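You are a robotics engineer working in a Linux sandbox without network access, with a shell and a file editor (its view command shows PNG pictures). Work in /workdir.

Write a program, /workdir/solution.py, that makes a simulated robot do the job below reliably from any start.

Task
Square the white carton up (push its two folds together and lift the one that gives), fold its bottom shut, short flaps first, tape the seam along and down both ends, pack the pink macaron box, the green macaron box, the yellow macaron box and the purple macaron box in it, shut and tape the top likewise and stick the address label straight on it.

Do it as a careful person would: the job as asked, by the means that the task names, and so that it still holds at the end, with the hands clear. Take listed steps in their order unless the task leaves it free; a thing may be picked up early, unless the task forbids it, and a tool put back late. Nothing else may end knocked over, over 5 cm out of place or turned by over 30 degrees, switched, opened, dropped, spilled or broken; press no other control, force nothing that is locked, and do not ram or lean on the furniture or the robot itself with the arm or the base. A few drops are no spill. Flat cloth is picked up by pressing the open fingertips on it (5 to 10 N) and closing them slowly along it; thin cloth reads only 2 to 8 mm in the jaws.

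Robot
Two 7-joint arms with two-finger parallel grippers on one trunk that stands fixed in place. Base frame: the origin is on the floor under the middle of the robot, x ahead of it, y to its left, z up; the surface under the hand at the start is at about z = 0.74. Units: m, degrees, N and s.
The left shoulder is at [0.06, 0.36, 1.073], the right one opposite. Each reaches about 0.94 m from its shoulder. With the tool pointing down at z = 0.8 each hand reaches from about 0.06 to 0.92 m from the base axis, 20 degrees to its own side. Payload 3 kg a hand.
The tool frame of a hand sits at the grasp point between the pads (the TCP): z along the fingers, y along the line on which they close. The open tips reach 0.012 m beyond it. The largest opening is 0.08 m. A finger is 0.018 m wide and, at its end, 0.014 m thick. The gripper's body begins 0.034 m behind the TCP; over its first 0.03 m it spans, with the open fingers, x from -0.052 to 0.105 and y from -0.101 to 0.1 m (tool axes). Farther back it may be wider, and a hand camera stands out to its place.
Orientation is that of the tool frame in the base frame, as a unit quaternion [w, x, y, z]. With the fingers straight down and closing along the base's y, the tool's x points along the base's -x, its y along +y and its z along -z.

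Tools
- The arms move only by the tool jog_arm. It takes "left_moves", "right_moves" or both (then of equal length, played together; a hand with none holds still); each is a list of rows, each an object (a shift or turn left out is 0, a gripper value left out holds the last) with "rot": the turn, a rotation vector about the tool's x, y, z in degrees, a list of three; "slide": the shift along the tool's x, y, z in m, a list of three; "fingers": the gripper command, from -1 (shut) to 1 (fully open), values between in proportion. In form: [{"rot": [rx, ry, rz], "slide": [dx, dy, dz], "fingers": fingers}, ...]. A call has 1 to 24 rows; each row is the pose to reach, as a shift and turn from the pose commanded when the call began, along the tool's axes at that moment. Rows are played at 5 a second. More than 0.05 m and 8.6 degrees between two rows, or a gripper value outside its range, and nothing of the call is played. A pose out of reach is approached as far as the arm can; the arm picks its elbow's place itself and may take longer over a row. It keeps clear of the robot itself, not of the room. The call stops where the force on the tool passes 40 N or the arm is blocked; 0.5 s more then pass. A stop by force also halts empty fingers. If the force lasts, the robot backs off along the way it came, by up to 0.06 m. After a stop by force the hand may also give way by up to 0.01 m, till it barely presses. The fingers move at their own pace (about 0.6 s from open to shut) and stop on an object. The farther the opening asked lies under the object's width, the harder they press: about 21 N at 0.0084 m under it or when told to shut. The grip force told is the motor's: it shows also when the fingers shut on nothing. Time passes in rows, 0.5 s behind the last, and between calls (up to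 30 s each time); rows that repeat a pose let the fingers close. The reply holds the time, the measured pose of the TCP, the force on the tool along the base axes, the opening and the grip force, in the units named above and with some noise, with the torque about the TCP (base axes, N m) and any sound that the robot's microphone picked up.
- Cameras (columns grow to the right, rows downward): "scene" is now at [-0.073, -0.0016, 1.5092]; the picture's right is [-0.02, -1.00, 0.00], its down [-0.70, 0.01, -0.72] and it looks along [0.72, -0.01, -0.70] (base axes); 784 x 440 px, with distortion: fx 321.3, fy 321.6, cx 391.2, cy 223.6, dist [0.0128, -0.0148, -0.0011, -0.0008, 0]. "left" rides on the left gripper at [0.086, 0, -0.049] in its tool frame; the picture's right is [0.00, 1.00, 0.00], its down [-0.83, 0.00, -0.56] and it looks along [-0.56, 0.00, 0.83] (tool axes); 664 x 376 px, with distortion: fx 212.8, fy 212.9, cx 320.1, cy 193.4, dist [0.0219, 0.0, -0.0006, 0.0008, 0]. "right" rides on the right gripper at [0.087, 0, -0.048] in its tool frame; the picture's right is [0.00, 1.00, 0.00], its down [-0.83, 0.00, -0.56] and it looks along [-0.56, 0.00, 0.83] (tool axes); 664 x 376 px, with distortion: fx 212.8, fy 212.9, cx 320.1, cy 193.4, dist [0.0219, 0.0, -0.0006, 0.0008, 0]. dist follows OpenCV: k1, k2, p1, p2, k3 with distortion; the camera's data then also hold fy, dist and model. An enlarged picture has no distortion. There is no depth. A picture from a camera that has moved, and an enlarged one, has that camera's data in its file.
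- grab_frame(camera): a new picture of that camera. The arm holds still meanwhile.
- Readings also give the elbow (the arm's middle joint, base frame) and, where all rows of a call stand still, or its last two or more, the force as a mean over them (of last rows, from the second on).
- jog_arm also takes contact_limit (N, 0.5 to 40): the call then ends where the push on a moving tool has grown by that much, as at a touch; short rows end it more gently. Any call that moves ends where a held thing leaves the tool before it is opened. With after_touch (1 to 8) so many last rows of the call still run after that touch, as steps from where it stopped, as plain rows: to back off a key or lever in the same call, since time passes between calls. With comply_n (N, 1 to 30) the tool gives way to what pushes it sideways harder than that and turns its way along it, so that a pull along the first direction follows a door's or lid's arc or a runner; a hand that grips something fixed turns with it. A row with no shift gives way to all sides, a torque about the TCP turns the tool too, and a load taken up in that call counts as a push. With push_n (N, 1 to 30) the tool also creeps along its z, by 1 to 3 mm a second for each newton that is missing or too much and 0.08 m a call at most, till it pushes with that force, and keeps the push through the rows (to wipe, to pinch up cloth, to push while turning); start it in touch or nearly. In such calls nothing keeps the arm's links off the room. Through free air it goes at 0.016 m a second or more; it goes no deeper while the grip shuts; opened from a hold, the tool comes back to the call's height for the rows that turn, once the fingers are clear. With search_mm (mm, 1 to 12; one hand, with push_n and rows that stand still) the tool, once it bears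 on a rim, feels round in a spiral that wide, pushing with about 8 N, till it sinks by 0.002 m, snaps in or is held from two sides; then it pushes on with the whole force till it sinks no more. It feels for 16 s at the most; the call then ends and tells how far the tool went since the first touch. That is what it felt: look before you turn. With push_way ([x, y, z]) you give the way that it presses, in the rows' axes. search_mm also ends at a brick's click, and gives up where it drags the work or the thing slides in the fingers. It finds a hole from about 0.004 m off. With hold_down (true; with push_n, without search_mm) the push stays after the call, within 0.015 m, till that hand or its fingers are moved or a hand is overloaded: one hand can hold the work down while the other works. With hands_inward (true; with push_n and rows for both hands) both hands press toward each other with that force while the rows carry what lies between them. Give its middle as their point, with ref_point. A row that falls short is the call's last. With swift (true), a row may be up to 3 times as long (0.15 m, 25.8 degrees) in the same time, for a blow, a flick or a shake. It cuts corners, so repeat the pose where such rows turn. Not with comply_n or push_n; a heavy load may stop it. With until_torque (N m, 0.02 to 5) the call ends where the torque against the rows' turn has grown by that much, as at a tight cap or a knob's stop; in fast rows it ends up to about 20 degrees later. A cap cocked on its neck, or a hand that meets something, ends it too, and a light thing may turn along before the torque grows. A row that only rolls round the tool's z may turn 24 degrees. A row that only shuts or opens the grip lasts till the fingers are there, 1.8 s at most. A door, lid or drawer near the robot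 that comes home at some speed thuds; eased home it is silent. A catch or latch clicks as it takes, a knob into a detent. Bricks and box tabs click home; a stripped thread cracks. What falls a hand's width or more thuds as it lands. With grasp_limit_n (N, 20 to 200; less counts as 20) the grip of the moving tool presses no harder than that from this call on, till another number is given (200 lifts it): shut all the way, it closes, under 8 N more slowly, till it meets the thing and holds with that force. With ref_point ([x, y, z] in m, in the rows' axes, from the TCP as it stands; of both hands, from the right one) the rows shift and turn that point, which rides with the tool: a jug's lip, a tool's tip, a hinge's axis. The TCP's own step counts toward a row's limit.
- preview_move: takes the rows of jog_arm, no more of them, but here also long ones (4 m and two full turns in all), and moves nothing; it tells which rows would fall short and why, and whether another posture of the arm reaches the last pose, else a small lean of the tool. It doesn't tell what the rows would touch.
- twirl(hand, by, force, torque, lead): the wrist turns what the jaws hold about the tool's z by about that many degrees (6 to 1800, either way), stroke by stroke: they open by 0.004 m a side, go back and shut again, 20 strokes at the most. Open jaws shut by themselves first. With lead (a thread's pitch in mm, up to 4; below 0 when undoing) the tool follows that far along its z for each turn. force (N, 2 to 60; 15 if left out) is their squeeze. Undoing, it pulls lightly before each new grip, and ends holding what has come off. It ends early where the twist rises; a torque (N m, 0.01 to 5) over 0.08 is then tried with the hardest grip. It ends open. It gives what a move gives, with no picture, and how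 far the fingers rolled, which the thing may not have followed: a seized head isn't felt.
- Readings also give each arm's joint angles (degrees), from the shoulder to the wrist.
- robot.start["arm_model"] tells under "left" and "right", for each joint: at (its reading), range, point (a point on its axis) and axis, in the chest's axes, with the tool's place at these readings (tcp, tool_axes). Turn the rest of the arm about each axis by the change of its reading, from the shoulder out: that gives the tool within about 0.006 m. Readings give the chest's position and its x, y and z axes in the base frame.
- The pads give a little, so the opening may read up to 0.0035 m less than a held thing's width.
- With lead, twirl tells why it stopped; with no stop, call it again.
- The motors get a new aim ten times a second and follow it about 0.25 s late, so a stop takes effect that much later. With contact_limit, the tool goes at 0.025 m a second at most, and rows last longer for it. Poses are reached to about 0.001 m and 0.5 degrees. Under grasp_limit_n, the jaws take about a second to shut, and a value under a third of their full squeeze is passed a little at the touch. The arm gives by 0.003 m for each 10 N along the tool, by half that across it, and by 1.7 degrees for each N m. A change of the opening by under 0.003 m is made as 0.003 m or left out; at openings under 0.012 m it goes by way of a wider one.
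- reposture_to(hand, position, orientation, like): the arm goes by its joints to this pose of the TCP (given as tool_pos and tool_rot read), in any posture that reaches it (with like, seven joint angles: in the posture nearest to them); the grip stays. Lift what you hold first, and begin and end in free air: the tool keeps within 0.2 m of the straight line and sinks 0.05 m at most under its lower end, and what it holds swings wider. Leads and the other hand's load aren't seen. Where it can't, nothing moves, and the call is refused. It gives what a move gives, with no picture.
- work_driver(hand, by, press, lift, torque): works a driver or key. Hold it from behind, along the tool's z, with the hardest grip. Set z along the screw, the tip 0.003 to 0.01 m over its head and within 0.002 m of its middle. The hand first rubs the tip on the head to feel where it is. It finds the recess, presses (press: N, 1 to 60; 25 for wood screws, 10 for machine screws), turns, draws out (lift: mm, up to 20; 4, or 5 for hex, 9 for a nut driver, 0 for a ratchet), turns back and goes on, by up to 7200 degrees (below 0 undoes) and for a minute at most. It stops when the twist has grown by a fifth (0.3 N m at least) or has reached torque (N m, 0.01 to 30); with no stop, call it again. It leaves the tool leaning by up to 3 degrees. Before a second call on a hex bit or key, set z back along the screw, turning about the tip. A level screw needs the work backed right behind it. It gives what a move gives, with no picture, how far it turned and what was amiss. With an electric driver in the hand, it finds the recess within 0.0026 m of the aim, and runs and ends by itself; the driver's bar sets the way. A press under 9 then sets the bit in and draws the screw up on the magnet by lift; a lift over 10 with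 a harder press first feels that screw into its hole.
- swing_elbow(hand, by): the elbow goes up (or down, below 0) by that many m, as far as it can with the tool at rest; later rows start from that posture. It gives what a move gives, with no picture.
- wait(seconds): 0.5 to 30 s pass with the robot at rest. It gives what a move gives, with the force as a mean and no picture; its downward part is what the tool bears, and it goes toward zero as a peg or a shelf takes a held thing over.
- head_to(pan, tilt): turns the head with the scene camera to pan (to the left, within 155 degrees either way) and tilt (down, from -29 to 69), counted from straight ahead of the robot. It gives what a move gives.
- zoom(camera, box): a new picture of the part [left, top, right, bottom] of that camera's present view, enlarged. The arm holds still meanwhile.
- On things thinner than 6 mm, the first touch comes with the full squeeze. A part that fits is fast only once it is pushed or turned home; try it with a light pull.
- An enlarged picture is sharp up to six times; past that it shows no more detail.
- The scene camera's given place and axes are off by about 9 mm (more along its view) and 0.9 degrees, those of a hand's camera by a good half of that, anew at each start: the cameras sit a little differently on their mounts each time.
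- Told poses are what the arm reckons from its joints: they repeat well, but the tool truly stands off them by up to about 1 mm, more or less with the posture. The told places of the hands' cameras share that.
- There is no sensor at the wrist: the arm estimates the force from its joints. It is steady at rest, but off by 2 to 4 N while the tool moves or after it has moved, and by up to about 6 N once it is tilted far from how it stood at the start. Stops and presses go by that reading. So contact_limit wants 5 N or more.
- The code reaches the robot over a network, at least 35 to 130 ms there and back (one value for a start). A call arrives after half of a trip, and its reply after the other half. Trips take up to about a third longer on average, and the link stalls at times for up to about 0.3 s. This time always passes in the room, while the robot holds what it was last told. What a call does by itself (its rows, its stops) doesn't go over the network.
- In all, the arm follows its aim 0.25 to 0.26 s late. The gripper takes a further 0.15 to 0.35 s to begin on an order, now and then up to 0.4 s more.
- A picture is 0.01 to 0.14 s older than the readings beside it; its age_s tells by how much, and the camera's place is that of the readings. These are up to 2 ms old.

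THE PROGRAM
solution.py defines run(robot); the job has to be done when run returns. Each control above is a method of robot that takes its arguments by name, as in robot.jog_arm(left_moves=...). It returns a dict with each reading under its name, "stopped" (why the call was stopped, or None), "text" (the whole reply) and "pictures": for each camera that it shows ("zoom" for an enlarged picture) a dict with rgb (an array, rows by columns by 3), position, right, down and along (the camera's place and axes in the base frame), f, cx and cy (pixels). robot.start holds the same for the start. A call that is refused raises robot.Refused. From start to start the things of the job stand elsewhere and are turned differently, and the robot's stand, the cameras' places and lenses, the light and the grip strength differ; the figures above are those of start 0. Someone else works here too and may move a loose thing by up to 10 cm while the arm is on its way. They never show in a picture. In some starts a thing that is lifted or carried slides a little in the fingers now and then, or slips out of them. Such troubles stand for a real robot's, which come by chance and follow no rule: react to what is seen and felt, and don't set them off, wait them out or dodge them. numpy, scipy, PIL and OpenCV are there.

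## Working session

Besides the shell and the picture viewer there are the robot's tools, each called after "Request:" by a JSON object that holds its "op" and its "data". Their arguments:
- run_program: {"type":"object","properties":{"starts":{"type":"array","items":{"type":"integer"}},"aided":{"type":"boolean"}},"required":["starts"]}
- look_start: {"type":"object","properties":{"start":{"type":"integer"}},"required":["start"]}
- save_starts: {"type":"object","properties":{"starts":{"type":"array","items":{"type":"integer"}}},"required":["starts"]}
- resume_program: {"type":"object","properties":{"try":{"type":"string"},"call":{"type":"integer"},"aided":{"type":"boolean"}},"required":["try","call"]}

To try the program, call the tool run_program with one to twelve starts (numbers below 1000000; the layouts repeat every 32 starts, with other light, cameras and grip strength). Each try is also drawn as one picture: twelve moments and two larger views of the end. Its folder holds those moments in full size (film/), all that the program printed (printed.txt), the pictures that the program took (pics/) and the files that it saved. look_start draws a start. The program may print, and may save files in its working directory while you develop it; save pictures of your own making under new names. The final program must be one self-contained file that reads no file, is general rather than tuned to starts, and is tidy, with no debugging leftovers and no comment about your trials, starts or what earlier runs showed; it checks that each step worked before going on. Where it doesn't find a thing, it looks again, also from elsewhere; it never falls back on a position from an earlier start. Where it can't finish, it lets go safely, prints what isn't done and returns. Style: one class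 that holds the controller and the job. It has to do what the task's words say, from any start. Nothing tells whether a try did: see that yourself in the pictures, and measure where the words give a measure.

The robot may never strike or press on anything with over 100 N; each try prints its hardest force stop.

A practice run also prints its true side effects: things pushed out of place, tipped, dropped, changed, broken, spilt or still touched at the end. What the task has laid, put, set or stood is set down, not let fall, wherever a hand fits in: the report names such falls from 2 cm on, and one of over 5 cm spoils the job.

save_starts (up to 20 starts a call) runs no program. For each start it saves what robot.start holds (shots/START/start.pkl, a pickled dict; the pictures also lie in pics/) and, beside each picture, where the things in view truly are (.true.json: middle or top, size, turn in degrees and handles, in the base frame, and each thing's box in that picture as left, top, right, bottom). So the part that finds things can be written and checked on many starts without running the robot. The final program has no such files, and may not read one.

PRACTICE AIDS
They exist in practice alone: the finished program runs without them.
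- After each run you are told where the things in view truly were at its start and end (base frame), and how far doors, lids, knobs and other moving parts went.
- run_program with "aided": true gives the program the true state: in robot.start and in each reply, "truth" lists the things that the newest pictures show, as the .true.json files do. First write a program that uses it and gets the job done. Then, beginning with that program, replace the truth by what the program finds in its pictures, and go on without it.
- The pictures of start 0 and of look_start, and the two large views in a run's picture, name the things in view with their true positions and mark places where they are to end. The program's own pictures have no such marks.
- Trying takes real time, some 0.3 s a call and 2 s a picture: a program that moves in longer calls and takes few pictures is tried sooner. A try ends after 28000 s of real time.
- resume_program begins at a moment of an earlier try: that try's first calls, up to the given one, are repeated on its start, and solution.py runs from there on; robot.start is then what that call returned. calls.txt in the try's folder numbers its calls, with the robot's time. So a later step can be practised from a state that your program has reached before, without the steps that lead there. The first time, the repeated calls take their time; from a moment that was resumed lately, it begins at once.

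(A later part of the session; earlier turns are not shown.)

```bash
cd /workdir/dev; cat head.py geo.py ctl.py
```

```text
"""Squares a flat carton up, tapes its bottom, packs four macaron boxes, tapes its top and labels it."""
import re

import cv2
import numpy as np
from scipy.optimize import least_squares
from scipy.spatial.transform import Rotation

LEFT, RIGHT = HANDS = 'left', 'right'
SIDE = {LEFT: 1, RIGHT: -1}
CAMERAS = 'scene', LEFT, RIGHT
X, Y, Z = np.eye(3)

TABLE = 0.74
TIP, FINGER = 0.012, 0.009  # a fingertip's reach beyond the TCP, and half of its width
HAND_CORNERS = np.array([(x, side * y, z) for side in (-1, 1) for x, y, depths in (
    (-0.02, 0.101, (-0.034, -0.107)), (0.02, 0.101, (-0.034, -0.107)), (0.108, 0.013, (-0.047, -0.08)), (-0.052, 0.017, (-0.044, -0.081)))
    for z in depths])
PARK_JOINTS = [16, -14, -9, 125, 8, 67, -86]

# The carton: panels from crease to crease, and where the flaps hinge when it stands.
LENGTH, WIDTH, HEIGHT, CARD, FLAP, SLOT = 0.23, 0.16, 0.111, 0.0035, 0.0818, 0.002
END_HINGE, SIDE_HINGE = (LENGTH + CARD) / 2, (WIDTH + CARD) / 2
RIM_BOTTOM_UP, RIM_UPRIGHT = TABLE + 0.1915, TABLE + 0.1128
WORK_YAW = -12  # the seam runs askew, so that the right wrist can follow it from end to end

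BOX = np.array([0.138, 0.047, 0.045])
BOXES = 'pink', 'green', 'yellow', 'purple'
REACHING_GRIP = 0.007, (0, -7, 7, -15, 15, -22, 22, -28, 28)  # the depth, and the rolls to choose from, for a far box

# The tape gun's own axes: to its nose, to its blade's side, and along the axle of its roll.
HANDLE, HANDLE_MIDDLE = np.array([0.13, 0.0203, 0.028]), np.array([-0.084, -0.0165, 0.0])
GUN_ROLLER, ROLLER_RADIUS = np.array([0.1415, -0.0505, 0.0]), 0.0127
GUN_LEVEL = TABLE + 0.029
TAIL = 0.05  # how far the tape runs down an end wall: just short of half-way

LABEL_LENGTH, LABEL_WIDTH, LABEL_LEVEL = 0.114, 0.076, TABLE + 0.075
STRIPE = 0.015, 0.066  # the red band that is printed across the label

# The hand's camera shows a held thing's slide along the fingers, and its swing between the pads, to within so much.
SURE_WITHIN = np.array([0, 0, 0.004, 0, 2.4, 0])

# Hues as the log of red and of blue over green, in white light.
ROOM_LIGHT = 0.045, -0.105
HUES = dict(white=(0, 0), wood=(0.19, -0.28), pink=(0.4, 0.1), green=(-0.12, -0.38), yellow=(0.14, -0.72),
            purple=(0.2, 0.36), red=(0.95, -0.12), tape=(0.42, -0.82))


def vec(*parts):
    return np.array(parts, float)


def unit(v):
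    return v / np.linalg.norm(v)


def sin(degrees):
    return np.sin(np.radians(degrees))


def cos(degrees):
    return np.cos(np.radians(degrees))


def heading(degrees):
    return vec(cos(degrees), sin(degrees), 0)


def azimuth(v):
    return np.degrees(np.arctan2(v[1], v[0]))


def wrap(degrees, period=360):
    return (degrees + period / 2) % period - period / 2


def turn(axis, degrees):
    return Rotation.from_rotvec(unit(axis) * np.radians(degrees)).as_matrix()


def turn_between(first, second):
    """The rotation vector, in degrees and in the first frame's axes, that leads to the second frame."""
    return np.degrees(Rotation.from_matrix(first.T @ second).as_rotvec())


def tool_axes(fingers, camera):
    """Tool axes with the fingers pointing one way and the hand's camera towards another."""
    z = unit(fingers)
    y = unit(np.cross(z, camera))
    return np.column_stack([np.cross(y, z), y, z])


def leaning(outward, degrees):
    """Tool axes that point down, with the wrist leaning outward and the camera on that side."""
    return tool_axes(-Z * cos(degrees) - outward * sin(degrees), outward)


def rectangle_gap(points, centre, yaw, half):
    """How far the nearest of the points lies outside a rectangle on the table; negative inside."""
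    local = np.abs((points - centre) @ turn(Z, yaw))[:, :2] - half
    return (np.linalg.norm(np.maximum(local, 0), axis=1) + np.minimum(local.max(axis=1), 0)).min()


def outline(centre, yaw, half):
    """Points all round a rectangle on the table."""
    steps = np.linspace(-1, 1, 15)
    ring = [(u, v, 0) for s in steps for u, v in ((s, -1), (s, 1), (-1, s), (1, s))]
    return centre + (np.array(ring) * [*half, 0]) @ turn(Z, yaw).T


# A solid is a list of blocks (centre, axes, half sizes). A state begins with x, y and yaw.

def set_down(state, blocks):
    """The solid made of blocks (centre, yaw, size) that are given in a thing's own level frame."""
    frame = turn(Z, state[2])
    return [(vec(*state[:2], TABLE) + frame @ centre, turn(Z, state[2] + yaw), vec(*size) / 2) for centre, yaw, size in blocks]


def flat_solid(state):
    """The upper face of the flat carton: a short and a long panel, each with its two flaps."""
    blocks = []
    for middle, length, height in ((LENGTH / 2, WIDTH, HEIGHT - 2 * CARD), (-WIDTH / 2, LENGTH, HEIGHT)):
        blocks.append(((0, middle, 0.0126), 0, (height, length + CARD, 0)))
        blocks += [((side * (height + FLAP) / 2, middle, 0.0126), 0, (FLAP, length - 2 * SLOT, 0)) for side in (-1, 1)]
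    solid = set_down(state, blocks)
    slope, crease = turn(heading(state[2]), -2), solid[0][0] - solid[0][1][:, 1] * WIDTH / 2
    return [(crease + slope @ (centre - crease), slope @ axes, half) for centre, axes, half in solid[:3]] + solid[3:]


def carton_solid(state, rim):
    """The standing carton. Its state goes on with its skew and the angles of its two short and two long flaps."""
    along, across, solid = heading(state[2]), heading(state[2] + 90 + state[3]), []
    walls = [(across, along * side * END_HINGE, WIDTH, rim - CARD) for side in (-1, 1)]
    walls += [(along, across * side * SIDE_HINGE, LENGTH, rim) for side in (-1, 1)]
    for (run, offset, length, level), angle in zip(walls, state[4:]):
        foot, outward = vec(*state[:2], 0) + offset, unit(offset - run * (offset @ run))
        to_edge = Z * cos(angle) - outward * sin(angle)
        solid.append((foot + Z * (TABLE + level) / 2, np.column_stack([run, outward, Z]), vec(length + CARD, CARD, level - TABLE) / 2))
        solid.append((foot + Z * level + to_edge * FLAP / 2, np.column_stack([run, np.cross(to_edge, run), to_edge]),
                      vec(length - 2 * SLOT, CARD, FLAP) / 2))
    return solid


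def box_solid(state):
    return set_down(state, [((0, 0, BOX[2] / 2), 0, BOX)])


def gun_solid(state):
    """The red parts of the tape gun: its handle, and the hub of its roll."""
    hub = [((0.038, 0.0105, 0.054), yaw, (0.0724, 0.0194, 0)) for yaw in range(0, 180, 30)]
    return set_down(state, [(HANDLE_MIDDLE + Z * (GUN_LEVEL - TABLE), 0, HANDLE), *hub])


def label_solid(state):
    return set_down(state, [((0, 0, LABEL_LEVEL - TABLE), 0, (LABEL_LENGTH + 0.0025, LABEL_WIDTH + 0.0015, 0))])


# For each loose thing: its solid, its colour, the yaws it may have, and how wide a gap the print on it leaves in that colour.
LOOKS = {'flat': (flat_solid, 'white', range(-40, 41, 8), 0), 'gun': (gun_solid, 'red', range(-60, 61, 8), 0),
         'label': (label_solid, 'paper', range(-50, 51, 10), 0.02),
         **{name: (box_solid, name, range(-90, 90, 10), 0.04) for name in BOXES}}


def grid(x_reach, y_reach, step):
    return np.array([(x, y, 0) for x in np.arange(-x_reach, x_reach + 1e-6, step) for y in np.arange(-y_reach, y_reach + 1e-6, step)])


def displaced(pose, change):
    """A pose (position, axes) after a shift and a turn, in degrees, about the origin."""
    rotation = Rotation.from_rotvec(np.radians(change[3:])).as_matrix()
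    return rotation @ pose[0] + change[:3], rotation @ pose[1]


def first_hits(solid, eye, points):
    """How far beyond each point the ray from the eye first meets the solid."""
    centres, axes, halves = map(np.array, zip(*solid))
    ranges = np.linalg.norm(points - eye, axis=1)
    rays = np.einsum('pi,bij->pbj', (points - eye) / ranges[:, None], axes) + 1e-12
    middle, margin = np.einsum('bi,bij->bj', centres - eye, axes) / rays, (halves + 1e-5) / np.abs(rays)
    entering, leaving = (middle - margin).max(axis=2), (middle + margin).min(axis=2)
    return np.where(entering < leaving, entering, np.inf).min(axis=1) - ranges


def on_blocks(solid, owners, spots):
    centres, axes, halves = (np.array(column)[owners] for column in zip(*solid))
    return centres + np.einsum('pij,pj->pi', axes, spots * halves)


def contour(solid, eye, spacing):
    """Samples of the solid's outline as seen from the eye: their block, spot on it, direction and outward direction."""
    samples = []
    for owner, (_, axes, half) in enumerate(solid):
        for axis in range(3):
            count = int(2 * half[axis] / spacing + 0.4)
            corners = [(u, v) for u in (1, -1)[:1 + (half[axis - 2] > 0)] for v in (1, -1)[:1 + (half[axis - 1] > 0)]]
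            samples += [(owner, np.roll([(2 * index + 1) / count - 1, *corner], axis), axes[:, axis])
                        for index in range(count) for corner in corners]
    owners, spots, runs = map(np.array, zip(*samples))
    points = on_blocks(solid, owners, spots)
    outward = np.cross(runs, points - eye)
    outward /= np.linalg.norm(outward, axis=1, keepdims=True) + 1e-12
    outward *= np.sign(np.sum(outward * (points - on_blocks(solid, owners, 0 * spots)), axis=1, keepdims=True))
    inner, outer, farther = (first_hits(solid, eye, points + outward * step) for step in (-0.0003, 0.0003, 0.005))
    seen = (np.abs(inner) < 0.004) & (outer > 0.03) & (farther > 0.03)
    return owners[seen], spots[seen], runs[seen], outward[seen]


def tones(rgb):
    """Each pixel's hue, as the log of red and of blue over green, and its brightness; both balanced on the wood."""
    smooth = cv2.GaussianBlur(rgb.astype(np.float32), (0, 0), 0.6) + 6
    hue, brightness = np.log(smooth[..., ::2] / smooth[..., 1:2]) - np.float32(ROOM_LIGHT), smooth.mean(axis=2)
    wood = np.linalg.norm(hue - HUES['wood'], axis=2) < 0.12
    if wood.mean() < 0.03:
        return np.dstack([hue, brightness / np.median(brightness)])
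    return np.dstack([hue - np.median(hue[wood], axis=0) + np.float32(HUES['wood']), brightness / np.median(brightness[wood])])


def likeness(tone, colour):
    """How surely pixels are of one colour rather than of the others, from 0 to 1. Paper is a bright white."""
    if colour == 'paper':
        return likeness(tone, 'white') * np.clip((tone[..., 2] - 0.8) / 0.4, 0, 1)
    closeness = {name: np.exp(-np.linalg.norm(tone[..., :2] - np.float32(hue), axis=-1) / 0.04) for name, hue in HUES.items()}
    return closeness[colour] / sum(closeness.values())


def sample(image, pixels):
    """The image's values at an array of pixels; NaN outside."""
    flat = pixels.reshape(-1, 2).astype(np.float32)
    rows = np.resize(flat, (len(flat) // 1024 + 1, 1024, 2))
    values = cv2.remap(image, rows, None, cv2.INTER_LINEAR, borderValue=(np.nan,) * 3)
    return values.reshape(-1, *image.shape[2:])[:len(flat)].reshape(pixels.shape[:-1] + image.shape[2:])


class Packer:
    """The controller of both arms and the packing job."""

    def __init__(self, robot):
        self.robot = robot
        self.readings = robot.start
        self.aim = {hand: self.measured(hand) for hand in HANDS}
        self.sounds = []
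        self.things = {}  # name: (centre, yaw) as last seen
        self.table_edge, self.table_back, self.table_side = None, None, None  # x, x and y; a wall stands at the side
        self.centre, self.yaw, self.rim = None, None, RIM_BOTTOM_UP  # the standing carton
        self.unpacked = list(BOXES)
        self.carton_views = []
        self.held = None  # the gun or a box, while a hand holds it
        self.lane = 0.0  # how far to the left of the seam the tape gun is steered
        self.set_up_cameras()

    # ------------------------------------------------------------------ controller

    def call(self, control, **arguments):
        reply = getattr(self.robot, control)(**arguments)
        if 'left_tool_pos' in reply:
            self.readings = reply
        self.sounds += re.findall(r'heard:(.*)', reply['text'])
        return reply

    def heard(self, sound):
        return any(sound in line for line in self.sounds)

    def measured(self, hand):
        w, x, y, z = self.readings[hand + '_tool_rot']
        return vec(*self.readings[hand + '_tool_pos']), Rotation.from_quat([x, y, z, w]).as_matrix()

    def opening(self, hand):
        return self.readings[hand + '_opening']

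    def force(self, hand):
        return vec(*self.readings[hand + '_contact_force'])

    @staticmethod
    def require(condition, trouble):
        if not condition:
            raise RuntimeError(trouble)

    def interpolate(self, ways, speed, spin, gently):
        """Rows of (position, axes, opening) that take the hands through their waypoints in step."""
        rows = {hand: [] for hand in ways}
        last = {hand: self.aim[hand] for hand in ways}
        for index in range(max(map(len, ways.values()))):
            legs, count = {}, 1
            for hand, way in ways.items():
                position, axes, opening = (*way[min(index, len(way) - 1)], None)[:3]
                shift, twist = position - last[hand][0], turn_between(last[hand][1], axes)
                legs[hand] = (*last[hand], shift, np.radians(twist), opening)
                last[hand] = position, axes
                seconds = max(np.linalg.norm(shift) / speed, np.linalg.norm(twist) / spin) * (np.pi / 2 if gently else 1)
                count = max(count, int(np.ceil(5 * seconds - 1e-6)))
            parts = np.arange(1, count + 1) / count
            if gently:
                parts = (1 - np.cos(np.pi * parts)) / 2
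            for hand, (position, axes, shift, twist, opening) in legs.items():
                rows[hand] += [(position + shift * part, axes @ Rotation.from_rotvec(twist * part).as_matrix(), opening)
                               for part in parts]
        return rows

    def jog_row(self, hand, position, axes, opening):
        origin, base = self.aim[hand]
        row = {'slide': (base.T @ (position - origin)).tolist(), 'rot': turn_between(base, axes).tolist()}
        if opening is not None:
            row['fingers'] = float(np.clip(opening / 0.04 - 1, -1, 1))
        return row

    def move(self, left=(), right=(), speed=0.22, spin=41, hold=0.0, gently=False, may_stop=False, **options):
        """Moves through waypoints (position, axes[, opening]); tells whether the last one was reached."""
        ways = {hand: way for hand, way in zip(HANDS, (left, right)) if len(way)}
        rows = {hand: way + way[-1:] * round(5 * hold) for hand, way in self.interpolate(ways, speed, spin, gently).items()}
        for first in range(0, max(map(len, rows.values())), 24):
            part = {hand: way[first:first + 24] for hand, way in rows.items()}
            moves = {hand + '_moves': [self.jog_row(hand, *row) for row in way] for hand, way in part.items()}
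            trouble = self.call('jog_arm', **moves, **options)['stopped']
            for hand, way in part.items():
                position, axes = self.measured(hand)
                self.aim[hand] = way[-1][:2]
                if np.linalg.norm(position - way[-1][0]) > 0.02 or np.linalg.norm(turn_between(axes, way[-1][1])) > 8:
                    trouble = trouble or f'the {hand} hand fell short of its goal'
            if trouble:
                self.aim = {hand: self.measured(hand) for hand in HANDS}
                self.require(may_stop, trouble)
                return False
        return True

    def move_one(self, hand, *way, **options):
        return self.move(**{hand: way}, **options)

    def move_both(self, pairs, **options):
        return self.move([pair[0] for pair in pairs], [pair[1] for pair in pairs], **options)

    def shifted(self, hand, shift, opening=None):
        position, axes = self.aim[hand]
        return position + shift, axes, opening

    def set_fingers(self, hand, opening, **options):
        return self.move_one(hand, self.shifted(hand, 0, opening), **options)

    @staticmethod
    def park_pose(hand):
        return vec(0.54, 0.28 * SIDE[hand], TABLE + 0.39), leaning(Y * SIDE[hand], 10), 0.08

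    def park(self, *hands):
        """Takes hands up and aside, where they hide nothing, look at the table's middle and sit well."""
        hands = hands or HANDS
        ways = {}
        for hand in hands:
            position, axes = self.aim[hand]
            ways[hand] = [self.shifted(hand, Z * max(0, self.rim + 0.13 - position[2]))]
            if np.linalg.norm(turn_between(axes, self.park_pose(hand)[1])) < 115:
                ways[hand].append(self.park_pose(hand))
        self.move(**ways, may_stop=True)
        for hand in hands:
            position, axes, _ = self.park_pose(hand)
            cramped = np.abs(vec(*self.readings[hand + '_joint angles']) - PARK_JOINTS).max() > 12
            if cramped or np.linalg.norm(self.aim[hand][0] - position) > 0.005:
                x, y, z, w = Rotation.from_matrix(axes).as_quat().tolist()
                self.call('reposture_to', hand=hand, position=position.tolist(), orientation=[w, x, y, z], like=PARK_JOINTS)
                self.aim[hand] = self.measured(hand)
```

```bash
cd /workdir/dev; cat see.py find.py
```

```text
    # ------------------------------------------------------------------ cameras

    def set_up_cameras(self):
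        """Notes how each camera is said to sit: on its hand's tool frame, or in the base frame."""
        self.mounts, self.corrections = {}, {camera: np.zeros(6) for camera in CAMERAS}
        for camera in CAMERAS:
            self.note_mount(camera, self.robot.start['pictures'][camera])

    def note_mount(self, camera, view):
        origin, base = self.carrier(camera)
        axes = np.column_stack([view['right'], view['down'], view['along']])
        self.mounts[camera] = dict(place=base.T @ (view['position'] - origin), axes=base.T @ axes, f=view['f'],
                                   middle=vec(view['cx'], view['cy']), size=vec(*view['rgb'].shape[1::-1]))

    def carrier(self, camera):
        return self.measured(camera) if camera in HANDS else (np.zeros(3), np.eye(3))

    def picture(self, camera, points=None):
        """An undistorted picture, enlarged on the given points."""
        mount, (origin, base) = self.mounts[camera], self.carrier(camera)
        low, high = np.zeros(2), mount['size']
        if points is not None:
            local = ((points - origin) @ base - mount['place']) @ mount['axes']
            pixels = mount['f'] * local[:, :2] / np.maximum(local[:, 2:], 0.01) + mount['middle']
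            low = np.clip(pixels.min(axis=0), 0, mount['size'] - 60)
            high = np.clip(pixels.max(axis=0), low + 60, mount['size'])
        view = self.call('zoom', camera=camera, box=[int(edge) for edge in (*low, *high)])['pictures']['zoom']
        return dict(view, camera=camera, tones=tones(view['rgb']))

    def eye(self, view):
        """Where the camera truly was, and its axes."""
        correction, axes = self.corrections[view['camera']], np.column_stack([view['right'], view['down'], view['along']])
        return view['position'] + axes @ correction[:3], axes @ Rotation.from_rotvec(np.radians(correction[3:])).as_matrix()

    def project(self, view, points):
        position, axes = self.eye(view)
        local = (points - position) @ axes
        return view['f'] * local[..., :2] / np.maximum(local[..., 2:], 0.005) + (view['cx'], view['cy'])

    def colour_at(self, view, colour, points):
        return np.nan_to_num(likeness(sample(view['tones'], self.project(view, points)), colour))

    def search(self, model, colour, state, views, shifts, yaws, step, fill=0.0):
        """The state, among shifts and yaws, whose outline best parts a colour from its surroundings."""
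        maps = []
        for view in views:
            pixel = np.linalg.norm(model(state)[0][0] - view['position']) / view['f']
            size = 2 * int(min(fill / pixel, 120) / 2) + 1
            filled = cv2.morphologyEx(likeness(view['tones'], colour), cv2.MORPH_CLOSE, np.ones((size, size), np.uint8))
            maps.append(cv2.GaussianBlur(filled, (0, 0), 0.3 * step / pixel))
        best = -np.inf, state
        for yaw in yaws:
            turned = vec(*state[:2], yaw, *state[3:])
            solid, contrasts = model(turned), []
            for view, colour_map in zip(views, maps):
                owners, spots, _, outward = contour(solid, self.eye(view)[0], 0.015)
                points = on_blocks(solid, owners, spots) + shifts[:, None]
                inside, outside = (sample(colour_map, self.project(view, points + outward * side * 0.7 * step)) for side in (-1, 1))
                contrasts.append(np.nan_to_num(inside - outside))
            scores = np.hstack(contrasts).mean(axis=1)
            if scores.max() > best[0]:
                turned[:2] += shifts[scores.argmax(), :2]
                best = scores.max(), turned
        return best[1]

    def match_edges(self, solid, colour, view, reach):
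        """For each outline sample in view, the strongest edge within reach that has the colour on its inner side."""
        position = self.eye(view)[0]
        owners, spots, runs, outward = contour(solid, position, 0.006)
        points = on_blocks(solid, owners, spots)
        pixels = self.project(view, points)
        tangents = self.project(view, points + runs * 0.001) - pixels
        tangents /= np.linalg.norm(tangents, axis=1, keepdims=True)
        normals = tangents[:, ::-1] * (1, -1)
        scale = np.sum((self.project(view, points + outward * 0.001) - pixels) * normals, axis=1) / 0.001
        normals, scale = normals * np.sign(scale)[:, None], np.abs(scale)
        shown = np.isfinite(sample(view['tones'], pixels)[:, 0])
        if not shown.any():
            return None
        owners, spots, pixels, tangents, normals, scale = (part[shown] for part in (owners, spots, pixels, tangents, normals, scale))
        width = np.maximum(reach * scale, 2)[:, None]
        steps = np.arange(-int(width.max()) - 4, int(width.max()) + 4.1, 0.5)
        lines = pixels[:, None] + normals[:, None] * steps[:, None]
        profiles = np.mean([sample(view['tones'], lines + tangents[:, None] * aside) for aside in (-3, -1.5, 0, 1.5, 3)], axis=0)
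        alike, inner, outer = likeness(profiles, colour), profiles[:, 3:-7], profiles[:, 7:-3]
        change = np.hypot(np.linalg.norm((outer - inner)[..., :2], axis=2), (outer - inner)[..., 2] / (outer + inner)[..., 2])
        strength, steps = np.nan_to_num(change * alike[:, :-10] * (1 - 0.5 * alike[:, 10:])), steps[5:-5]
        peaks = np.zeros_like(strength)
        peaks[:, 1:-1] = strength[:, 1:-1] * (change[:, 1:-1] >= np.maximum(change[:, :-2], change[:, 2:]))
        best = (np.minimum(peaks, 0.3) * np.exp(-(steps / width) ** 2) * (np.abs(steps) <= width)).argmax(axis=1)
        weights = np.clip(peaks[np.arange(len(best)), best] / 0.1 - 0.15, 0, 1) * (best > 0)
        return dict(view=view, owners=owners, spots=spots, normals=normals / scale[:, None], weights=weights,
                    found=pixels + normals * steps[best, None])

    def misfits(self, solid, match):
        """How far, in metres, the outline lies from the edges that were matched to it."""
        pixels = self.project(match['view'], on_blocks(solid, match['owners'], match['spots']))
        return np.sum((pixels - match['found']) * match['normals'], axis=1)

    def fit(self, model, colour, guess, spread, views, reaches=(0.012, 0.006, 0.003, 0.002)):
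        """Refines a state on the pictures' edges; also tells what share of the outline they bear out."""
        state, share = vec(*guess), 0.0
        for reach in reaches:
            matches = [match for view in views if (match := self.match_edges(model(state), colour, view, reach))]
            if not matches:
                return state, 0.0

            def residuals(deviations):
                solid = model(guess + deviations * spread)
                misfit = np.concatenate([self.misfits(solid, match) for match in matches]) / (0.25 * reach)
                return np.concatenate([weights * np.sign(misfit) * np.sqrt(np.log1p(misfit ** 2)), deviations])

            weights = np.concatenate([match['weights'] for match in matches])
            state = guess + spread * least_squares(residuals, (state - guess) / spread, method='lm', ftol=1e-4, xtol=1e-4).x
            solid = model(state)
            share = np.mean(weights * (np.abs(np.concatenate([self.misfits(solid, match) for match in matches])) < 0.0015))
        return state, share

    def locate(self, look, views, guess, reach, spread=()):
        """The state of a thing within reach of a guess, and the share of its outline that the pictures bear out."""
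        model, colour, yaws, fill = look
        state = self.search(model, colour, guess, views, grid(*reach, 0.01), yaws, 0.012, fill)
        state = self.search(model, colour, state, views, grid(0.02, 0.02, 0.004), state[2] + np.arange(-9, 10, 3), 0.005, fill)
        return self.fit(model, colour, state, vec(0.02, 0.02, 10, *spread), views, (0.01, 0.006, 0.003, 0.002))

    def views_of(self, centre, reach, cameras, top=TABLE + 0.08):
        ring = outline(centre * [1, 1, 0], 0, reach)
        return [self.picture(camera, np.vstack([ring + Z * TABLE, ring + Z * top])) for camera in cameras]

    # ------------------------------------------------------------------ finding things

    @staticmethod
    def lookout(hand, x, y, height, bearing):
        return vec(x, y, TABLE + height), leaning(heading(bearing * SIDE[hand]), 0), 0.08

    def note_thing(self, name, state):
        self.things[name] = vec(*state[:2], 0), state[2]

    def scan_table(self, names):
        """Searches the whole table for things: from the head and with the parked hands, from several places if need be."""
        hands = [hand for hand in HANDS if np.linalg.norm(self.aim[hand][0] - self.park_pose(hand)[0]) < 0.02]
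        for x, y, bearing in ((0.55, 0.38, 160), (0.68, 0.3, 100), (0.62, 0.4, 60)):
            views = {hand: self.views_of(vec(0.68, 0.33 * SIDE[hand], 0), (0.27, 0.38), ['scene']) for hand in HANDS}
            if hands:
                self.move(**{hand: [self.lookout(hand, x, y * SIDE[hand], 0.38, bearing)] for hand in hands})
                for hand in hands:
                    views[hand].append(self.picture(hand))
                self.park(*hands)
            for name in list(names):
                finds = [self.locate(LOOKS[name], views[hand], vec(0.68, lane * SIDE[hand], 0), (0.25, 0.17))
                         for hand in HANDS for lane in (0.16, 0.48)]
                state, share = max(finds, key=lambda find: find[1])
                if share > 0.55:
                    self.note_thing(name, state)
                    names.remove(name)
            if not names:
                return
        self.require(False, 'these things are not to be seen: ' + ', '.join(names))

    def sight(self, name, cameras, least):
        """Looks for a thing round its last place, and notes where it is if enough of it shows."""
        centre = self.things[name][0]
        views = self.views_of(centre, (0.22, 0.3) if name == 'flat' else (0.2, 0.2), cameras)
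        state, share = self.locate(LOOKS[name], views, centre, (0.12, 0.12))
        if share > least:
            self.note_thing(name, state)
        return share > least

    def find_thing(self, name):
        if not self.sight(name, ['scene'], 0.7):
            self.scan_table([name])

    def has_moved(self, name, hands, cameras=None):
        """Looks at a thing once more just before the hands go down to it."""
        centre, yaw = self.things[name]
        if not self.sight(name, cameras or hands, 0.45):
            self.park(*hands)
            self.scan_table([name])
            return True
        return np.linalg.norm(self.things[name][0] - centre) > 0.015 or abs(wrap(self.things[name][1] - yaw, 180)) > 8

    def calibrate(self):
        """Learns how the three cameras truly sit, from views of the flat carton; tells whether these agree."""
        def model(state):
            self.corrections = dict(zip(CAMERAS, state[3:].reshape(3, 6)))
            return flat_solid(state)

        centre, yaw = self.things['flat']
        views = self.views_of(centre, (0.2, 0.25), CAMERAS)
        for ahead, aside, height, bearing in ((0.055, 0.2, 0.33, 40), (-0.13, 0.15, 0.33, 160), (-0.03, 0.13, 0.15, 110)):
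            self.move(**{hand: [self.lookout(hand, centre[0] + ahead, centre[1] + aside * SIDE[hand], height, bearing)] for hand in HANDS})
            views += self.views_of(centre, (0.2, 0.25), HANDS)
        self.park()
        spread = np.concatenate([(0.05, 0.05, 10), np.repeat([0.007, 0.7, 0.004, 0.4, 0.004, 0.4], 3)])
        state, share = self.fit(model, 'white', vec(*centre[:2], yaw, *np.zeros(18)), spread, views, (0.025, 0.015, 0.008, 0.004, 0.002, 0.002))
        self.note_thing('flat', state)
        return share > 0.6 and not self.has_moved('flat', HANDS, ['scene'])

    def measure_table(self):
        """Notes where the table's top begins, and where it ends on the right."""
        view, = self.views_of(vec(0.65, -0.3, 0), (0.35, 0.55), ['scene'])
        depths, sides = np.arange(0.33, 0.7, 0.004), np.arange(-0.85, -0.4, 0.004)
        points = np.array([[(x, y, TABLE) for y in np.arange(-0.12, 0.16, 0.01)] for x in depths])
        lit = np.median(sample(view['tones'], self.project(view, points))[..., 2], axis=1) > 0.8
        self.require(lit.any(), 'the table is not to be seen')
        self.table_edge = depths[lit].min()
        points = np.array([[(self.table_edge + x, y, TABLE) for x in np.arange(0.04, 0.5, 0.01)] for y in sides])
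        wooden = self.colour_at(view, 'wood', points).mean(axis=1) > 0.35
        self.require(wooden.any(), 'the end of the table is not to be seen')
        self.table_side = sides[wooden].min()

    def measure_depth(self):
        """Notes how far back the middle of the table is bare."""
        view, = self.views_of(vec(0.8, 0, 0), (0.2, 0.2), ['scene'])
        depths = np.arange(0.7, 1, 0.004)
        points = np.array([[(x, y, TABLE) for y in np.arange(-0.12, 0.16, 0.01)] for x in depths])
        self.table_back = depths[self.colour_at(view, 'wood', points).mean(axis=1) > 0.75].max(initial=self.table_edge + 0.4)

    def survey(self):
        self.park()
        self.call('head_to', pan=0, tilt=47)
        self.note_mount('scene', self.call('grab_frame', camera='scene')['pictures']['scene'])
        self.things['flat'] = vec(0.65, 0, 0), 0
        self.find_thing('flat')
        self.require(any(self.calibrate() for _ in range(3)), 'the cameras do not agree on the flat carton')
        self.measure_table()
        self.measure_depth()
        self.scan_table(['gun', 'label', *BOXES])

    def find_carton(self, short, long, cameras=CAMERAS):
        """Finds the standing carton; tells whether it is there with its short and long flaps at about these angles."""
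        flaps = vec(short, short, long, long)
        look = lambda state: carton_solid(state, self.rim), 'white', self.yaw + np.arange(-24, 25, 8), 0
        self.carton_views = self.views_of(self.centre, (0.22, 0.22), cameras, self.rim + FLAP)
        finds = [self.locate(look, self.carton_views, vec(*self.centre[:2], self.yaw, 0, *flaps), (reach, reach), (3, 10, 10, 10, 10))
                 for reach in (0.02, 0.12)]
        state, share = max(finds, key=lambda find: find[1])
        if share < 0.38:
            return False
        self.centre, self.yaw = vec(*state[:2], 0), state[2]
        return np.abs(state[4:] - flaps).max() < 22

    def colour_share(self, views, colour, points):
        return np.max([self.colour_at(view, colour, np.array(points)) for view in views], axis=0).mean()

    def seam_is_taped(self):
        top = [self.on_carton(along, across, self.rim + CARD / 2) for along in np.linspace(-0.1, 0.1, 21) for across in (-0.01, 0.01)]
        end = [self.on_carton(-END_HINGE - CARD / 2, across, self.rim - down) for down in (0.012, 0.02, 0.028) for across in (-0.01, 0.01)]
        return all(self.colour_share(self.carton_views, 'tape', points) > 0.7 for points in (top, end))

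    def box_is_inside(self, name):
        lids = [self.on_carton(along, across, TABLE + 2 * CARD + BOX[2]) for along, across, _ in grid(LENGTH / 2, WIDTH / 2, 0.003)]
        return self.colour_share(self.carton_views, name, lids) > 0.025

    def find_stripe(self, views, place):
        """The yaw, against the carton's, of a label near a place, judged by its red stripe; None if it does not show."""
        def stripe(state):
            return set_down(state, [((0, 0, place[2] - TABLE), 0, (*STRIPE, 0))])

        state, share = self.locate((stripe, 'red', self.yaw + np.arange(-40, 41, 8), 0.008), views, place, (0.06, 0.06))
        return state[2] - self.yaw if share > 0.3 else None

    # ------------------------------------------------------------------ holding things

    def take_hold(self, hand, grasp, colour, middle, size, squeeze):
        """Shuts the fingers on a coloured block of a thing, with the hand at a grasp (point, axes) in the thing's own frame."""
        self.set_fingers(hand, 0, grasp_limit_n=squeeze)
        if abs(self.opening(hand) - size[1]) > 0.011:
            return False
        (position, axes), (point, tool) = self.aim[hand], grasp
        level = turn(Z, azimuth(axes @ tool.T @ X))
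        self.held = dict(hand=hand, pose=(-tool.T @ point, tool.T), home=(position - level @ point, level),
                         colour=colour, middle=middle, size=size)
        state, share = self.seen_in_fingers()
        self.held['misjudged'] = np.clip(state, -SURE_WITHIN, SURE_WITHIN) * (share > 0.4)
        return True

    def seen_in_fingers(self):
        """The held thing's shift and turn in the tool frame, as the hand's camera shows them, and the share of it that shows."""
        held = self.held
        (position, axes), views = self.measured(held['hand']), [self.picture(held['hand'])]

        def block(state):
            centre, own_axes = displaced(held['pose'], state)
            return [(position + axes @ (centre + own_axes @ held['middle']), axes @ own_axes, held['size'] / 2)]

        return max((self.fit(block, held['colour'], vec(0, 0, 0, 0, pitch, 0), vec(1e-5, 0.002, 0.01, 1, 10, 1), views,
                             (0.012, 0.008, 0.005, 0.003, 0.002, 0.001)) for pitch in (0, -16, 16)), key=lambda find: find[1])

    def still_holds(self):
        if self.held and self.opening(self.held['hand']) < self.held['size'][1] / 2:
            self.held = None
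        return self.held is not None

    def allow_for_slip(self):
        """Follows the held thing if it has slid or swung between the pads."""
        self.require(self.still_holds(), 'a held thing slipped out of the fingers')
        state, share = self.seen_in_fingers()
        slip = (state - self.held['misjudged']) * (SURE_WITHIN > 0)
        if share > 0.4 and (np.abs(slip) > 0.7 * SURE_WITHIN).any():
            self.held['pose'] = displaced(self.held['pose'], slip)

    def holding(self, centre, own_axes):
        """The hand's pose that puts the held thing at a pose."""
        offset, axes_in_tool = self.held['pose']
        axes = own_axes @ axes_in_tool.T
        return centre - axes @ offset, axes, None

    def release(self, opening, back):
        hand = self.held['hand']
        self.set_fingers(hand, opening, hold=0.4)
        self.held = None
        self.move_one(hand, self.shifted(hand, -back * self.aim[hand][1][:, 2]), speed=0.06)

    def put_down(self, centre, own_axes, lift):
        """Carries the held thing over a place on the table, and lowers it till it stands."""
        hand = self.held['hand']
        self.move_one(hand, *(self.hovering(hand, self.holding(centre, own_axes), height) for height in (lift, 0.09)),
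                      speed=0.14, spin=35, gently=True)
        self.allow_for_slip()
        self.move_one(hand, self.holding(centre + Z * 0.015, own_axes), speed=0.05)
        self.move_one(hand, self.holding(centre - Z * 0.002, own_axes), contact_limit=8, may_stop=True)
        self.release(self.held['size'][1] + 0.03, 0.05)
```

```bash
cd /workdir/dev; sed -n 1,370p job.py
```

```text
    # ------------------------------------------------------------------ squaring the carton up

    @property
    def along(self):
        return heading(self.yaw)

    @property
    def across(self):
        return heading(self.yaw + 90)

    def on_carton(self, along=0.0, across=0.0, level=0.0):
        return self.centre + self.along * along + self.across * across + Z * level

    def feeder(self):
        centre, yaw = self.things['label']
        return outline(centre + heading(yaw) * 0.026, yaw, (0.06, 0.06))

    def clutter(self, but=None):
        """Outline points of all that lies round the carton."""
        rings = [self.feeder()] + [outline(*self.things[name], BOX[:2] / 2) for name in self.unpacked if name != but]
        centre, yaw = self.things['gun']
        for middle, half in ((vec(0.036, 0.0075, 0), (0.05, 0.055)), (vec(-0.08, -0.0165, 0), (0.075, 0.012)),
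                             (vec(0.11, -0.03, 0), (0.045, 0.033))):
            rings.append(outline(centre + turn(Z, yaw) @ middle, yaw, half))
        return np.vstack(rings)

    def plan_slide(self):
        """Poses (centre, yaw) that take the flat carton to a place with room for a hand at each fold."""
        start, start_yaw = self.things['flat']
        clutter, half = self.clutter(), (HEIGHT / 2 + FLAP, (LENGTH + WIDTH) / 2)
        best = None
        for y in np.arange(-0.06, 0.13, 0.01):
            for yaw in (-12, -6, 0, 6, 12):
                goal = vec(max(self.table_edge + 0.06, 0.46), y, 0)
                room = min(rectangle_gap(clutter, goal, yaw, (0.045, half[1])), 0.045)
                for early_turn, early_shift in ((0.5, 0.5), (1, 0.5), (0, 0.5), (0.5, 0), (0.5, 1), (1, 1), (0, 0)):
                    middle = vec((start[0] + goal[0]) / 2, start[1] + (y - start[1]) * early_shift, 0)
                    way = np.array([[*start, start_yaw], [*middle, start_yaw + (yaw - start_yaw) * early_turn], [*goal, yaw]])
                    poses = [a + (b - a) * part for a, b in zip(way, way[1:]) for part in (0.25, 0.5, 0.75, 1)]
                    gap = min(0.02, *(rectangle_gap(clutter, pose[:3], pose[3], half) for pose in poses))
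                    merit = gap + room - 0.05 * abs(y - 0.03) - 0.0003 * abs(yaw)
                    if best is None or merit > best[0] + 1e-6:
                        best = merit, [(pose[:3], pose[3]) for pose in poses]
        return best[1]

    def slide_flat_carton(self):
        """Draws the flat carton into the clear under the fingertips of both hands."""
        def fingertips(centre, yaw, lift):
            return [(centre + heading(yaw + 90) * SIDE[hand] * 0.108 + Z * (TABLE + level + lift),
                     leaning(heading(yaw + 90) * SIDE[hand], 0), 0.025) for hand, level in zip(HANDS, (0.020, 0.0225))]

        for attempt in range(4):
            way = self.plan_slide()
            centre, yaw = self.things['flat']
            if np.linalg.norm(way[-1][0] - centre) < 0.015 and abs(way[-1][1] - yaw) < 8:
                return
            self.move_both([fingertips(centre, yaw, 0.2), fingertips(centre, yaw, 0.08)])
            if self.has_moved('flat', HANDS, CAMERAS):
                continue
            press = -0.0005 * attempt
            self.move_both([fingertips(centre, yaw, 0.015)], speed=0.1)
            self.move_both([fingertips(centre, yaw, press)], speed=0.04)
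            self.move_both([fingertips(*pose, press) for pose in way], speed=0.08, spin=20)
            self.move_both([fingertips(*way[-1], 0.06)])
            self.park()
            self.things['flat'] = way[-1]
            self.find_thing('flat')
            if np.linalg.norm(way[-1][0] - self.things['flat'][0]) < 0.015:
                return
        self.require(False, 'the flat carton would not slide into the clear')

    @staticmethod
    def at_folds(left_fold, right_fold, leans=(0, 0), pitch=0):
        """Poses that lay the sides of the parted fingers against the carton's two folds."""
        diagonal = unit((left_fold - right_fold) * [1, 1, 0])
        poses = []
        for hand, fold, lean in zip(HANDS, (left_fold, right_fold), leans):
            axes = turn(diagonal, pitch) @ leaning(diagonal * SIDE[hand], lean)
            poses.append((fold - axes @ vec(-FINGER, 0, 0.007), axes, 0.025))
        return poses

    def holding_folds(self, middle, diagonal, corner, pitch):
        """Poses that hold the carton by its folds with its walls opened to the given corner angle."""
        span = np.sqrt(LENGTH ** 2 + WIDTH ** 2 + 2 * LENGTH * WIDTH * cos(corner)) + 0.004
        steepest = np.degrees(np.arctan2(LENGTH * sin(corner), WIDTH + LENGTH * cos(corner)))
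        lean = max(np.interp(corner, [60, 90], [12, 25]), 0.29 * pitch)
        return self.at_folds(middle + diagonal * span / 2, middle - diagonal * span / 2, (max(lean, steepest - 42), lean), pitch)

    def open_and_stand(self):
        """Pushes the folds together, lifts the left one, bends the creases and stands the carton bottom up."""
        centre, yaw = self.things['flat']
        diagonal, half = heading(yaw + 90), (LENGTH + WIDTH) / 2
        middle = centre - heading(yaw) * 0.022 + Z * (TABLE + 0.007)

        def beside(gap, lift=0.0):
            return self.at_folds(middle + diagonal * (half + gap) + Z * lift, middle - diagonal * (half + gap) + Z * lift)

        self.move_both([beside(0.012, 0.2), beside(0.012, 0.08)])
        if self.has_moved('flat', HANDS, CAMERAS):
            return False
        self.move_both([beside(0.012, 0.02)], speed=0.1)
        self.move_both([beside(0.012)], speed=0.05)
        pivot = middle - diagonal * (half - 0.009) - Z * 0.002
        self.move_both([self.at_folds(middle + diagonal * (half - 0.009), pivot)], speed=0.02)
        self.move_both([self.at_folds(pivot + (diagonal * cos(angle) + Z * sin(angle)) * (2 * half - 0.018), pivot)
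                        for angle in (1, 2, 3, 4, 6, 8, 10, 13, 16)], speed=0.04)
        raised = middle * [1, 1, 0] + Z * (TABLE + 0.22)
        self.move_both([self.holding_folds(raised, diagonal, corner, 0) for corner in (45, 60, 75, 90)], speed=0.08)
        place = vec(min(self.table_edge + 0.11, 0.575), centre[1], raised[2])
        self.move_both([self.holding_folds(raised + (place - raised) * part, heading(yaw * (1 - part) + 90), 90, 90 * part)
                        for part in np.arange(1, 7) / 6], speed=0.08, spin=25)
        self.move_both([self.holding_folds(place, Y, corner, 90) for corner in (100, 110, 118, 124)], speed=0.04, hold=4)
        standing = place * [1, 1, 0] + Z * (TABLE + 0.16)
        self.move_both([self.holding_folds(place, Y, 114, 90), self.holding_folds(place, Y, 105, 90),
                        self.holding_folds(standing, Y, 105, 90)], speed=0.05)
        self.move_both([self.holding_folds(standing, Y, corner, 90) for corner in (90, 75, 55)], speed=0.05)
        self.move_both([self.holding_folds(standing + Z * 0.16, Y, 45, 90), self.holding_folds(standing + Z * 0.24, Y, 20, 25)])
        self.centre, self.yaw = place * [1, 1, 0], 56
        return True

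    def free_depth(self, rim):
        """How far back there is room at the height of the carton's rim, since what stands behind leans away."""
        return self.table_back + 0.5 * (rim - RIM_UPRIGHT)

    def work_place(self, rim):
        x = max(self.table_edge + 0.09, np.clip(self.free_depth(rim) - 0.345, 0.485, 0.55))
        return vec(x, np.interp(x, [0.5, 0.57], [0.04, 0]), 0)

    def square_up(self):
        self.survey()
        for name in BOXES:
            self.make_handy(name, self.packing_place())
        for _ in range(3):
            self.slide_flat_carton()
            self.measure_depth()
            stood = self.open_and_stand()
            self.park()
            if stood and self.find_carton(0, 0):
                return
            self.find_thing('flat')
        self.require(False, 'the carton did not open and stand')

    # ------------------------------------------------------------------ flaps

    def at_flap(self, hand, kind, angle, inward, lean, reach=0.06, lift=0.0):
        """A pose with both fingertips on a flap, to push it inward or outward.

        The angle is 0 for an upright flap and 90 for a shut one. The right hand works the right long flap
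        and the far short one; there its camera is turned away from what stands behind the carton.
        """
        outward = (self.across if kind == 'long' else -self.along) * SIDE[hand]
        hinge = self.centre + (outward * SIDE_HINGE + Z * self.rim if kind == 'long'
                               else outward * END_HINGE + Z * (self.rim - CARD))
        side = 1 if inward else -1
        to_edge, normal = Z * cos(angle) - outward * sin(angle), side * (outward * cos(angle) + Z * sin(angle))
        axes = leaning(outward, lean)
        if side * (angle + lean) >= 0:
            position = hinge + to_edge * reach + normal * (0.002 + FINGER * abs(axes[:, 0] @ normal)) - axes[:, 2] * TIP
        else:
            position = hinge + to_edge * FLAP + normal * 0.002 - axes @ vec(-side * FINGER, 0, TIP - FLAP + reach)
        if kind == 'short' and hand == RIGHT:
            axes = axes @ turn(Z, 180)
        return position + Z * lift, axes, 0.07

    def at_flaps(self, *arguments, **options):
        return [self.at_flap(hand, *arguments, **options) for hand in HANDS]

    def circling(self, *bearings):
        """Waypoints over the flaps, from the short ones (bearing 0) round to the long ones (90)."""
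        pairs = []
        for bearing in bearings:
            outward, middle = heading(self.yaw + 180 - bearing), self.on_carton(level=self.rim + 0.125)
            pairs.append([(middle + outward * 0.16, leaning(outward, 0), 0.07),
                          (middle - outward * 0.16, leaning(heading(self.yaw + 180 + bearing), 0), 0.07)])
        return pairs

    def reach_inside(self, kind):
        self.move_both([self.at_flaps(kind, 11, False, 14, lift=0.06)])
        self.move_both([self.at_flaps(kind, 11, False, 14), self.at_flaps(kind, -20, False, 12)], speed=0.1)

    def spread(self, kind, angle, seconds=0):
        """Bends a pair of flaps outward from within, so that they stay out of the way."""
        self.move_both([self.at_flaps(kind, step, False, 5) for step in np.linspace(-35, angle, 5)], speed=0.09, hold=seconds)
        back = [self.at_flaps(kind, step, False, 5) for step in np.linspace(angle + 15, -35, 3)]
        self.move_both(back + [self.at_flaps(kind, -35, False, 5, lift=0.07)], speed=0.14)

    def carry(self, place, *grip):
        """Slides the carton to a place between two hands that bear on its long flaps."""
        start, start_yaw, way = self.centre, self.yaw, []
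        for part in np.arange(1, 7) / 6:
            self.centre, self.yaw = start + (place - start) * part, start_yaw + (WORK_YAW - start_yaw) * part
            way.append(self.at_flaps('long', *grip))
        self.move_both(way, speed=0.08, spin=25)

    def carry_from_within(self, place):
        middle = self.on_carton(level=self.rim + 0.135)
        self.move_both([[(middle + heading(bearing) * SIDE[hand] * 0.16, leaning(heading(bearing) * SIDE[hand], 0), 0.07) for hand in HANDS]
                        for bearing in np.linspace(90, self.yaw + 90, 4)[1:]])
        self.reach_inside('long')
        self.carry(place, -20, False, 12)

    def crease_short_flaps(self, start):
        """Folds both short flaps well past shut, since they spring back."""
        self.move_both(self.circling(90, 60, 30) + [self.at_flaps('short', start, True, 5, lift=0.07)])
        self.move_both([self.at_flaps('short', start, True, 5)], speed=0.15)
        self.move_both([self.at_flaps('short', angle, True, np.clip(angle / 4, 5, 23), np.interp(angle, [60, 110], [0.055, 0.048]))
                        for angle in np.linspace(start, 125, 15)[1:]], speed=0.08)
        self.call('wait', seconds=8)
        self.move_both([self.at_flaps('short', 90, True, 23, 0.055, lift) for lift in (0, 0.1)], speed=0.14)
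        self.move_both(self.circling(10, 35, 60, 90))

    def shut_long_flap(self, hand):
        def pushing(angle):
            return self.at_flap(hand, 'long', angle, True, 10 + 0.28 * max(angle, 0), np.interp(angle, [0, 50, 90], [0.075, 0.048, 0.042]))

        self.move_one(hand, *map(pushing, (-30, -15, 0)), speed=0.1)
        self.move_one(hand, *map(pushing, np.arange(7.5, 91, 7.5)), speed=0.07)
        self.move_one(hand, self.shifted(hand, -Z * 0.0025))

    def shut_long_flaps(self):
        """The left hand keeps both short flaps down while the first long flap comes over them."""
        self.move_both([self.at_flaps('long', -70, True, 10, lift=0.08)])
        self.move_both([self.at_flaps('long', -70, True, 10)], speed=0.15)
        self.move_both([self.at_flaps('long', angle, True, 10) for angle in (-55, -45, -30, -15, 2)], speed=0.1, hold=0.6)
        self.carry(self.work_place(self.rim), 2, True, 10)
        self.move_both([self.at_flaps('long', angle, True, 10) for angle in (-15, -30, -40)], speed=0.12)
        self.park()
        self.require(self.find_carton(73, -13), 'the short flaps did not stay down')
        outside = {hand: [self.at_flap(hand, 'long', -40, True, 10, lift=lift) for lift in (0.07, 0)] for hand in HANDS}
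        over, above, down = [(self.on_carton(0, 0.05, self.rim + level), leaning(self.across, 0), 0.08)
                             for level in (0.117, 0.057, 0.0045)]
        self.move([over, above], outside[RIGHT])
        self.move_one(LEFT, down, speed=0.05)
        self.shut_long_flap(RIGHT)
        self.move_one(LEFT, over, *outside[LEFT])
        self.shut_long_flap(LEFT)
        self.call('wait', seconds=6)
        self.move_both([self.at_flaps('long', 70, True, 30, 0.045), self.at_flaps('long', 45, True, 25, 0.05),
                        self.at_flaps('long', 45, True, 20, 0.05, lift=0.05)], speed=0.12)
        self.park()
        self.require(self.find_carton(89, 52), 'the long flaps do not lie over the short ones')

    def fold_bottom(self):
        self.carry_from_within(self.work_place(self.rim))
        self.spread('long', -80)
        self.crease_short_flaps(-20)
        self.shut_long_flaps()

    def fold_top(self):
        self.crease_short_flaps(-75)
        self.shut_long_flaps()

    # ------------------------------------------------------------------ tape

    def take_gun(self):
        """Grips the gun by its handle, close to the roll, where its weight pries least."""
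        point, tool = vec(-0.039, HANDLE_MIDDLE[1], 0.004), leaning(-X, -14)

        def over_handle(lift):
            centre, yaw = self.things['gun']
            return centre + turn(Z, yaw) @ point + Z * (GUN_LEVEL + lift), turn(Z, yaw) @ tool, 0.06

        for _ in range(5):
            self.move_one(RIGHT, over_handle(0.3), over_handle(0.11))
            if self.has_moved('gun', [RIGHT]):
                continue
            self.move_one(RIGHT, over_handle(0.045))
            if self.move_one(RIGHT, over_handle(0), speed=0.06, may_stop=True) and self.take_hold(RIGHT, (point, tool), 'red', HANDLE_MIDDLE, HANDLE, 200):
                return
            self.set_fingers(RIGHT, 0.06, hold=0.4)
            self.park(RIGHT)
            self.find_thing('gun')
        self.require(False, 'the tape gun could not be gripped')

    def bring_gun(self):
        """Fetches the gun and holds it nose down over the far end of the seam."""
        home = None
        for _ in range(3):
            self.take_gun()
            self.held['home'] = home = home or self.held['home']
            try:
                self.move_one(RIGHT, self.shifted(RIGHT, Z * 0.035), speed=0.05)
                self.move_one(RIGHT, self.shifted(RIGHT, Z * 0.19), speed=0.11, gently=True)
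                self.move_one(RIGHT, self.roller_at(END_HINGE, 0.07, 10, -0.15), self.roller_at(END_HINGE + 0.027, 0.05, 10),
                              speed=0.125, spin=38, gently=True)
                return self.allow_for_slip()
            except RuntimeError:
                if self.still_holds():
                    raise
            self.park(RIGHT)
            self.find_thing('gun')
        self.require(False, 'the tape gun keeps slipping out')

    def roller_at(self, along, height, tilt, across=0.0):
        """The right hand's pose with the gun's roller at a place over the seam; at tilt 0 its nose points down."""
        gun_axes = turn(self.across, tilt) @ np.column_stack([-Z, self.along, -self.across])
        return self.holding(self.on_carton(along, self.lane + across, self.rim + CARD / 2 + height) - gun_axes @ GUN_ROLLER, gun_axes)

    def hold_seam(self):
        """The left hand presses both long flaps shut, a finger on each, near the end where the tape will finish."""
        axes, top = turn(self.across, -20) @ leaning(-self.along, 0), self.rim + CARD / 2
        self.move_one(LEFT, (self.on_carton(-0.09, 0.1, top + 0.16), leaning(self.across - self.along, 0), 0.05),
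                      (self.on_carton(-0.08, 0, top + 0.12), axes), (self.on_carton(-0.075, 0, top + 0.067), axes))
        self.move_one(LEFT, (self.on_carton(-0.075, 0, top + 0.011), axes), speed=0.05)

    def hold_beside_seam(self):
        axes, top = leaning(self.across, 40), self.rim + CARD / 2
        self.move_one(LEFT, self.shifted(LEFT, Z * 0.05),
                      (self.on_carton(-0.1, 0.15, top + 0.12), leaning(self.across - self.along, 0), 0.07),
                      (self.on_carton(0, 0.16, top + 0.09), axes), (self.on_carton(0, 0.06, top + 0.03), axes))
        self.move_one(LEFT, (self.on_carton(0, 0.06, top + 0.0095), axes), speed=0.03)

    def roll_tape(self, *way, speed=0.035):
        """Runs the roller along (along, height, tilt) places; tells whether tape was heard to come off the roll."""
        self.sounds = []
        self.move_one(RIGHT, *(self.roller_at(*place) for place in way), speed=speed, spin=20)
        return self.heard('rip')

    def feel_for_carton(self, place, way, force):
        """Steps the roller on from a free place till it presses with a force or begins to pry the grip; tells where."""
        place, outward, snug, felt = vec(*place), -(self.along * way[0] + Z * way[1]), self.opening(RIGHT), []
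        self.roll_tape(place)
        for _ in range(20):
            place[:2] += 0.0015 * vec(*way)
            self.roll_tape(place, speed=0.02)
            felt.append(self.force(RIGHT) @ outward)
            if felt[-1] - np.median(felt[:3]) > force or self.opening(RIGHT) > snug + 0.0004:
                return place
        self.require(False, 'the roller does not meet the carton')

    def tape_stretch(self, clear, run, way, force):
        """Brings the roller from a clear place on to the carton and rolls it on by a run; tells where it ended.

        Tape only takes close to the seam, so where none is heard the gun goes back and tries a little to each side.
        """
        inward, lane = vec(*way, 0), self.lane
        for aside, harder in ((0, 0), (0, 0.002), (-0.008, 0.001), (0.008, 0.001), (-0.016, 0.003), (0.016, 0.003)):
            self.lane = lane + aside
            self.allow_for_slip()
            start = self.feel_for_carton(clear, way, force) + inward * harder
            if self.roll_tape(start, start + run, speed=0.025):
                return start + run
            self.roll_tape(vec(*clear) + run)
        self.require(False, 'the tape does not take')

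    def tape_wall(self, side, start, finish, tilt):
        clear = side * (END_HINGE + CARD / 2 + ROLLER_RADIUS + 0.01)
        return self.tape_stretch((clear, start, tilt), (0, finish - start, 0), (-side, 0), 5.5)

    def tape_top(self, place, goal):
        """Rolls on along the seam to (along, tilt) in stretches that each have to draw tape; tells where it ended."""
        count = int(np.ceil((place[0] - goal[0]) / 0.055))
        run = vec(goal[0] - place[0], 0.0003 * count, goal[1] - place[2]) / count
        for _ in range(count):
            if self.roll_tape(place + run):
                place = place + run
                continue
            self.roll_tape(place + run + (0, 0.008, 0))
            back = vec(min(0.025, END_HINGE - 0.006 - place[0]), 0, 0)
            place = self.tape_stretch(place + back + (0, 0.009, 0), run - back, (0, -1), 8)
        return place

    def round_corner(self, side, angles, tilts):
        """Carries the roller round an end of the seam, clear of it; angle 0 is on the wall and 90 on top."""
        radius = ROLLER_RADIUS + 0.007
        self.roll_tape(*[(side * (END_HINGE + CARD / 2 + radius * cos(angle)), radius * sin(angle) - 0.002 * cos(angle), tilt)
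                         for angle, tilt in zip(np.linspace(*angles, 5), np.linspace(*tilts, 5))])

    def tape_seam(self):
```

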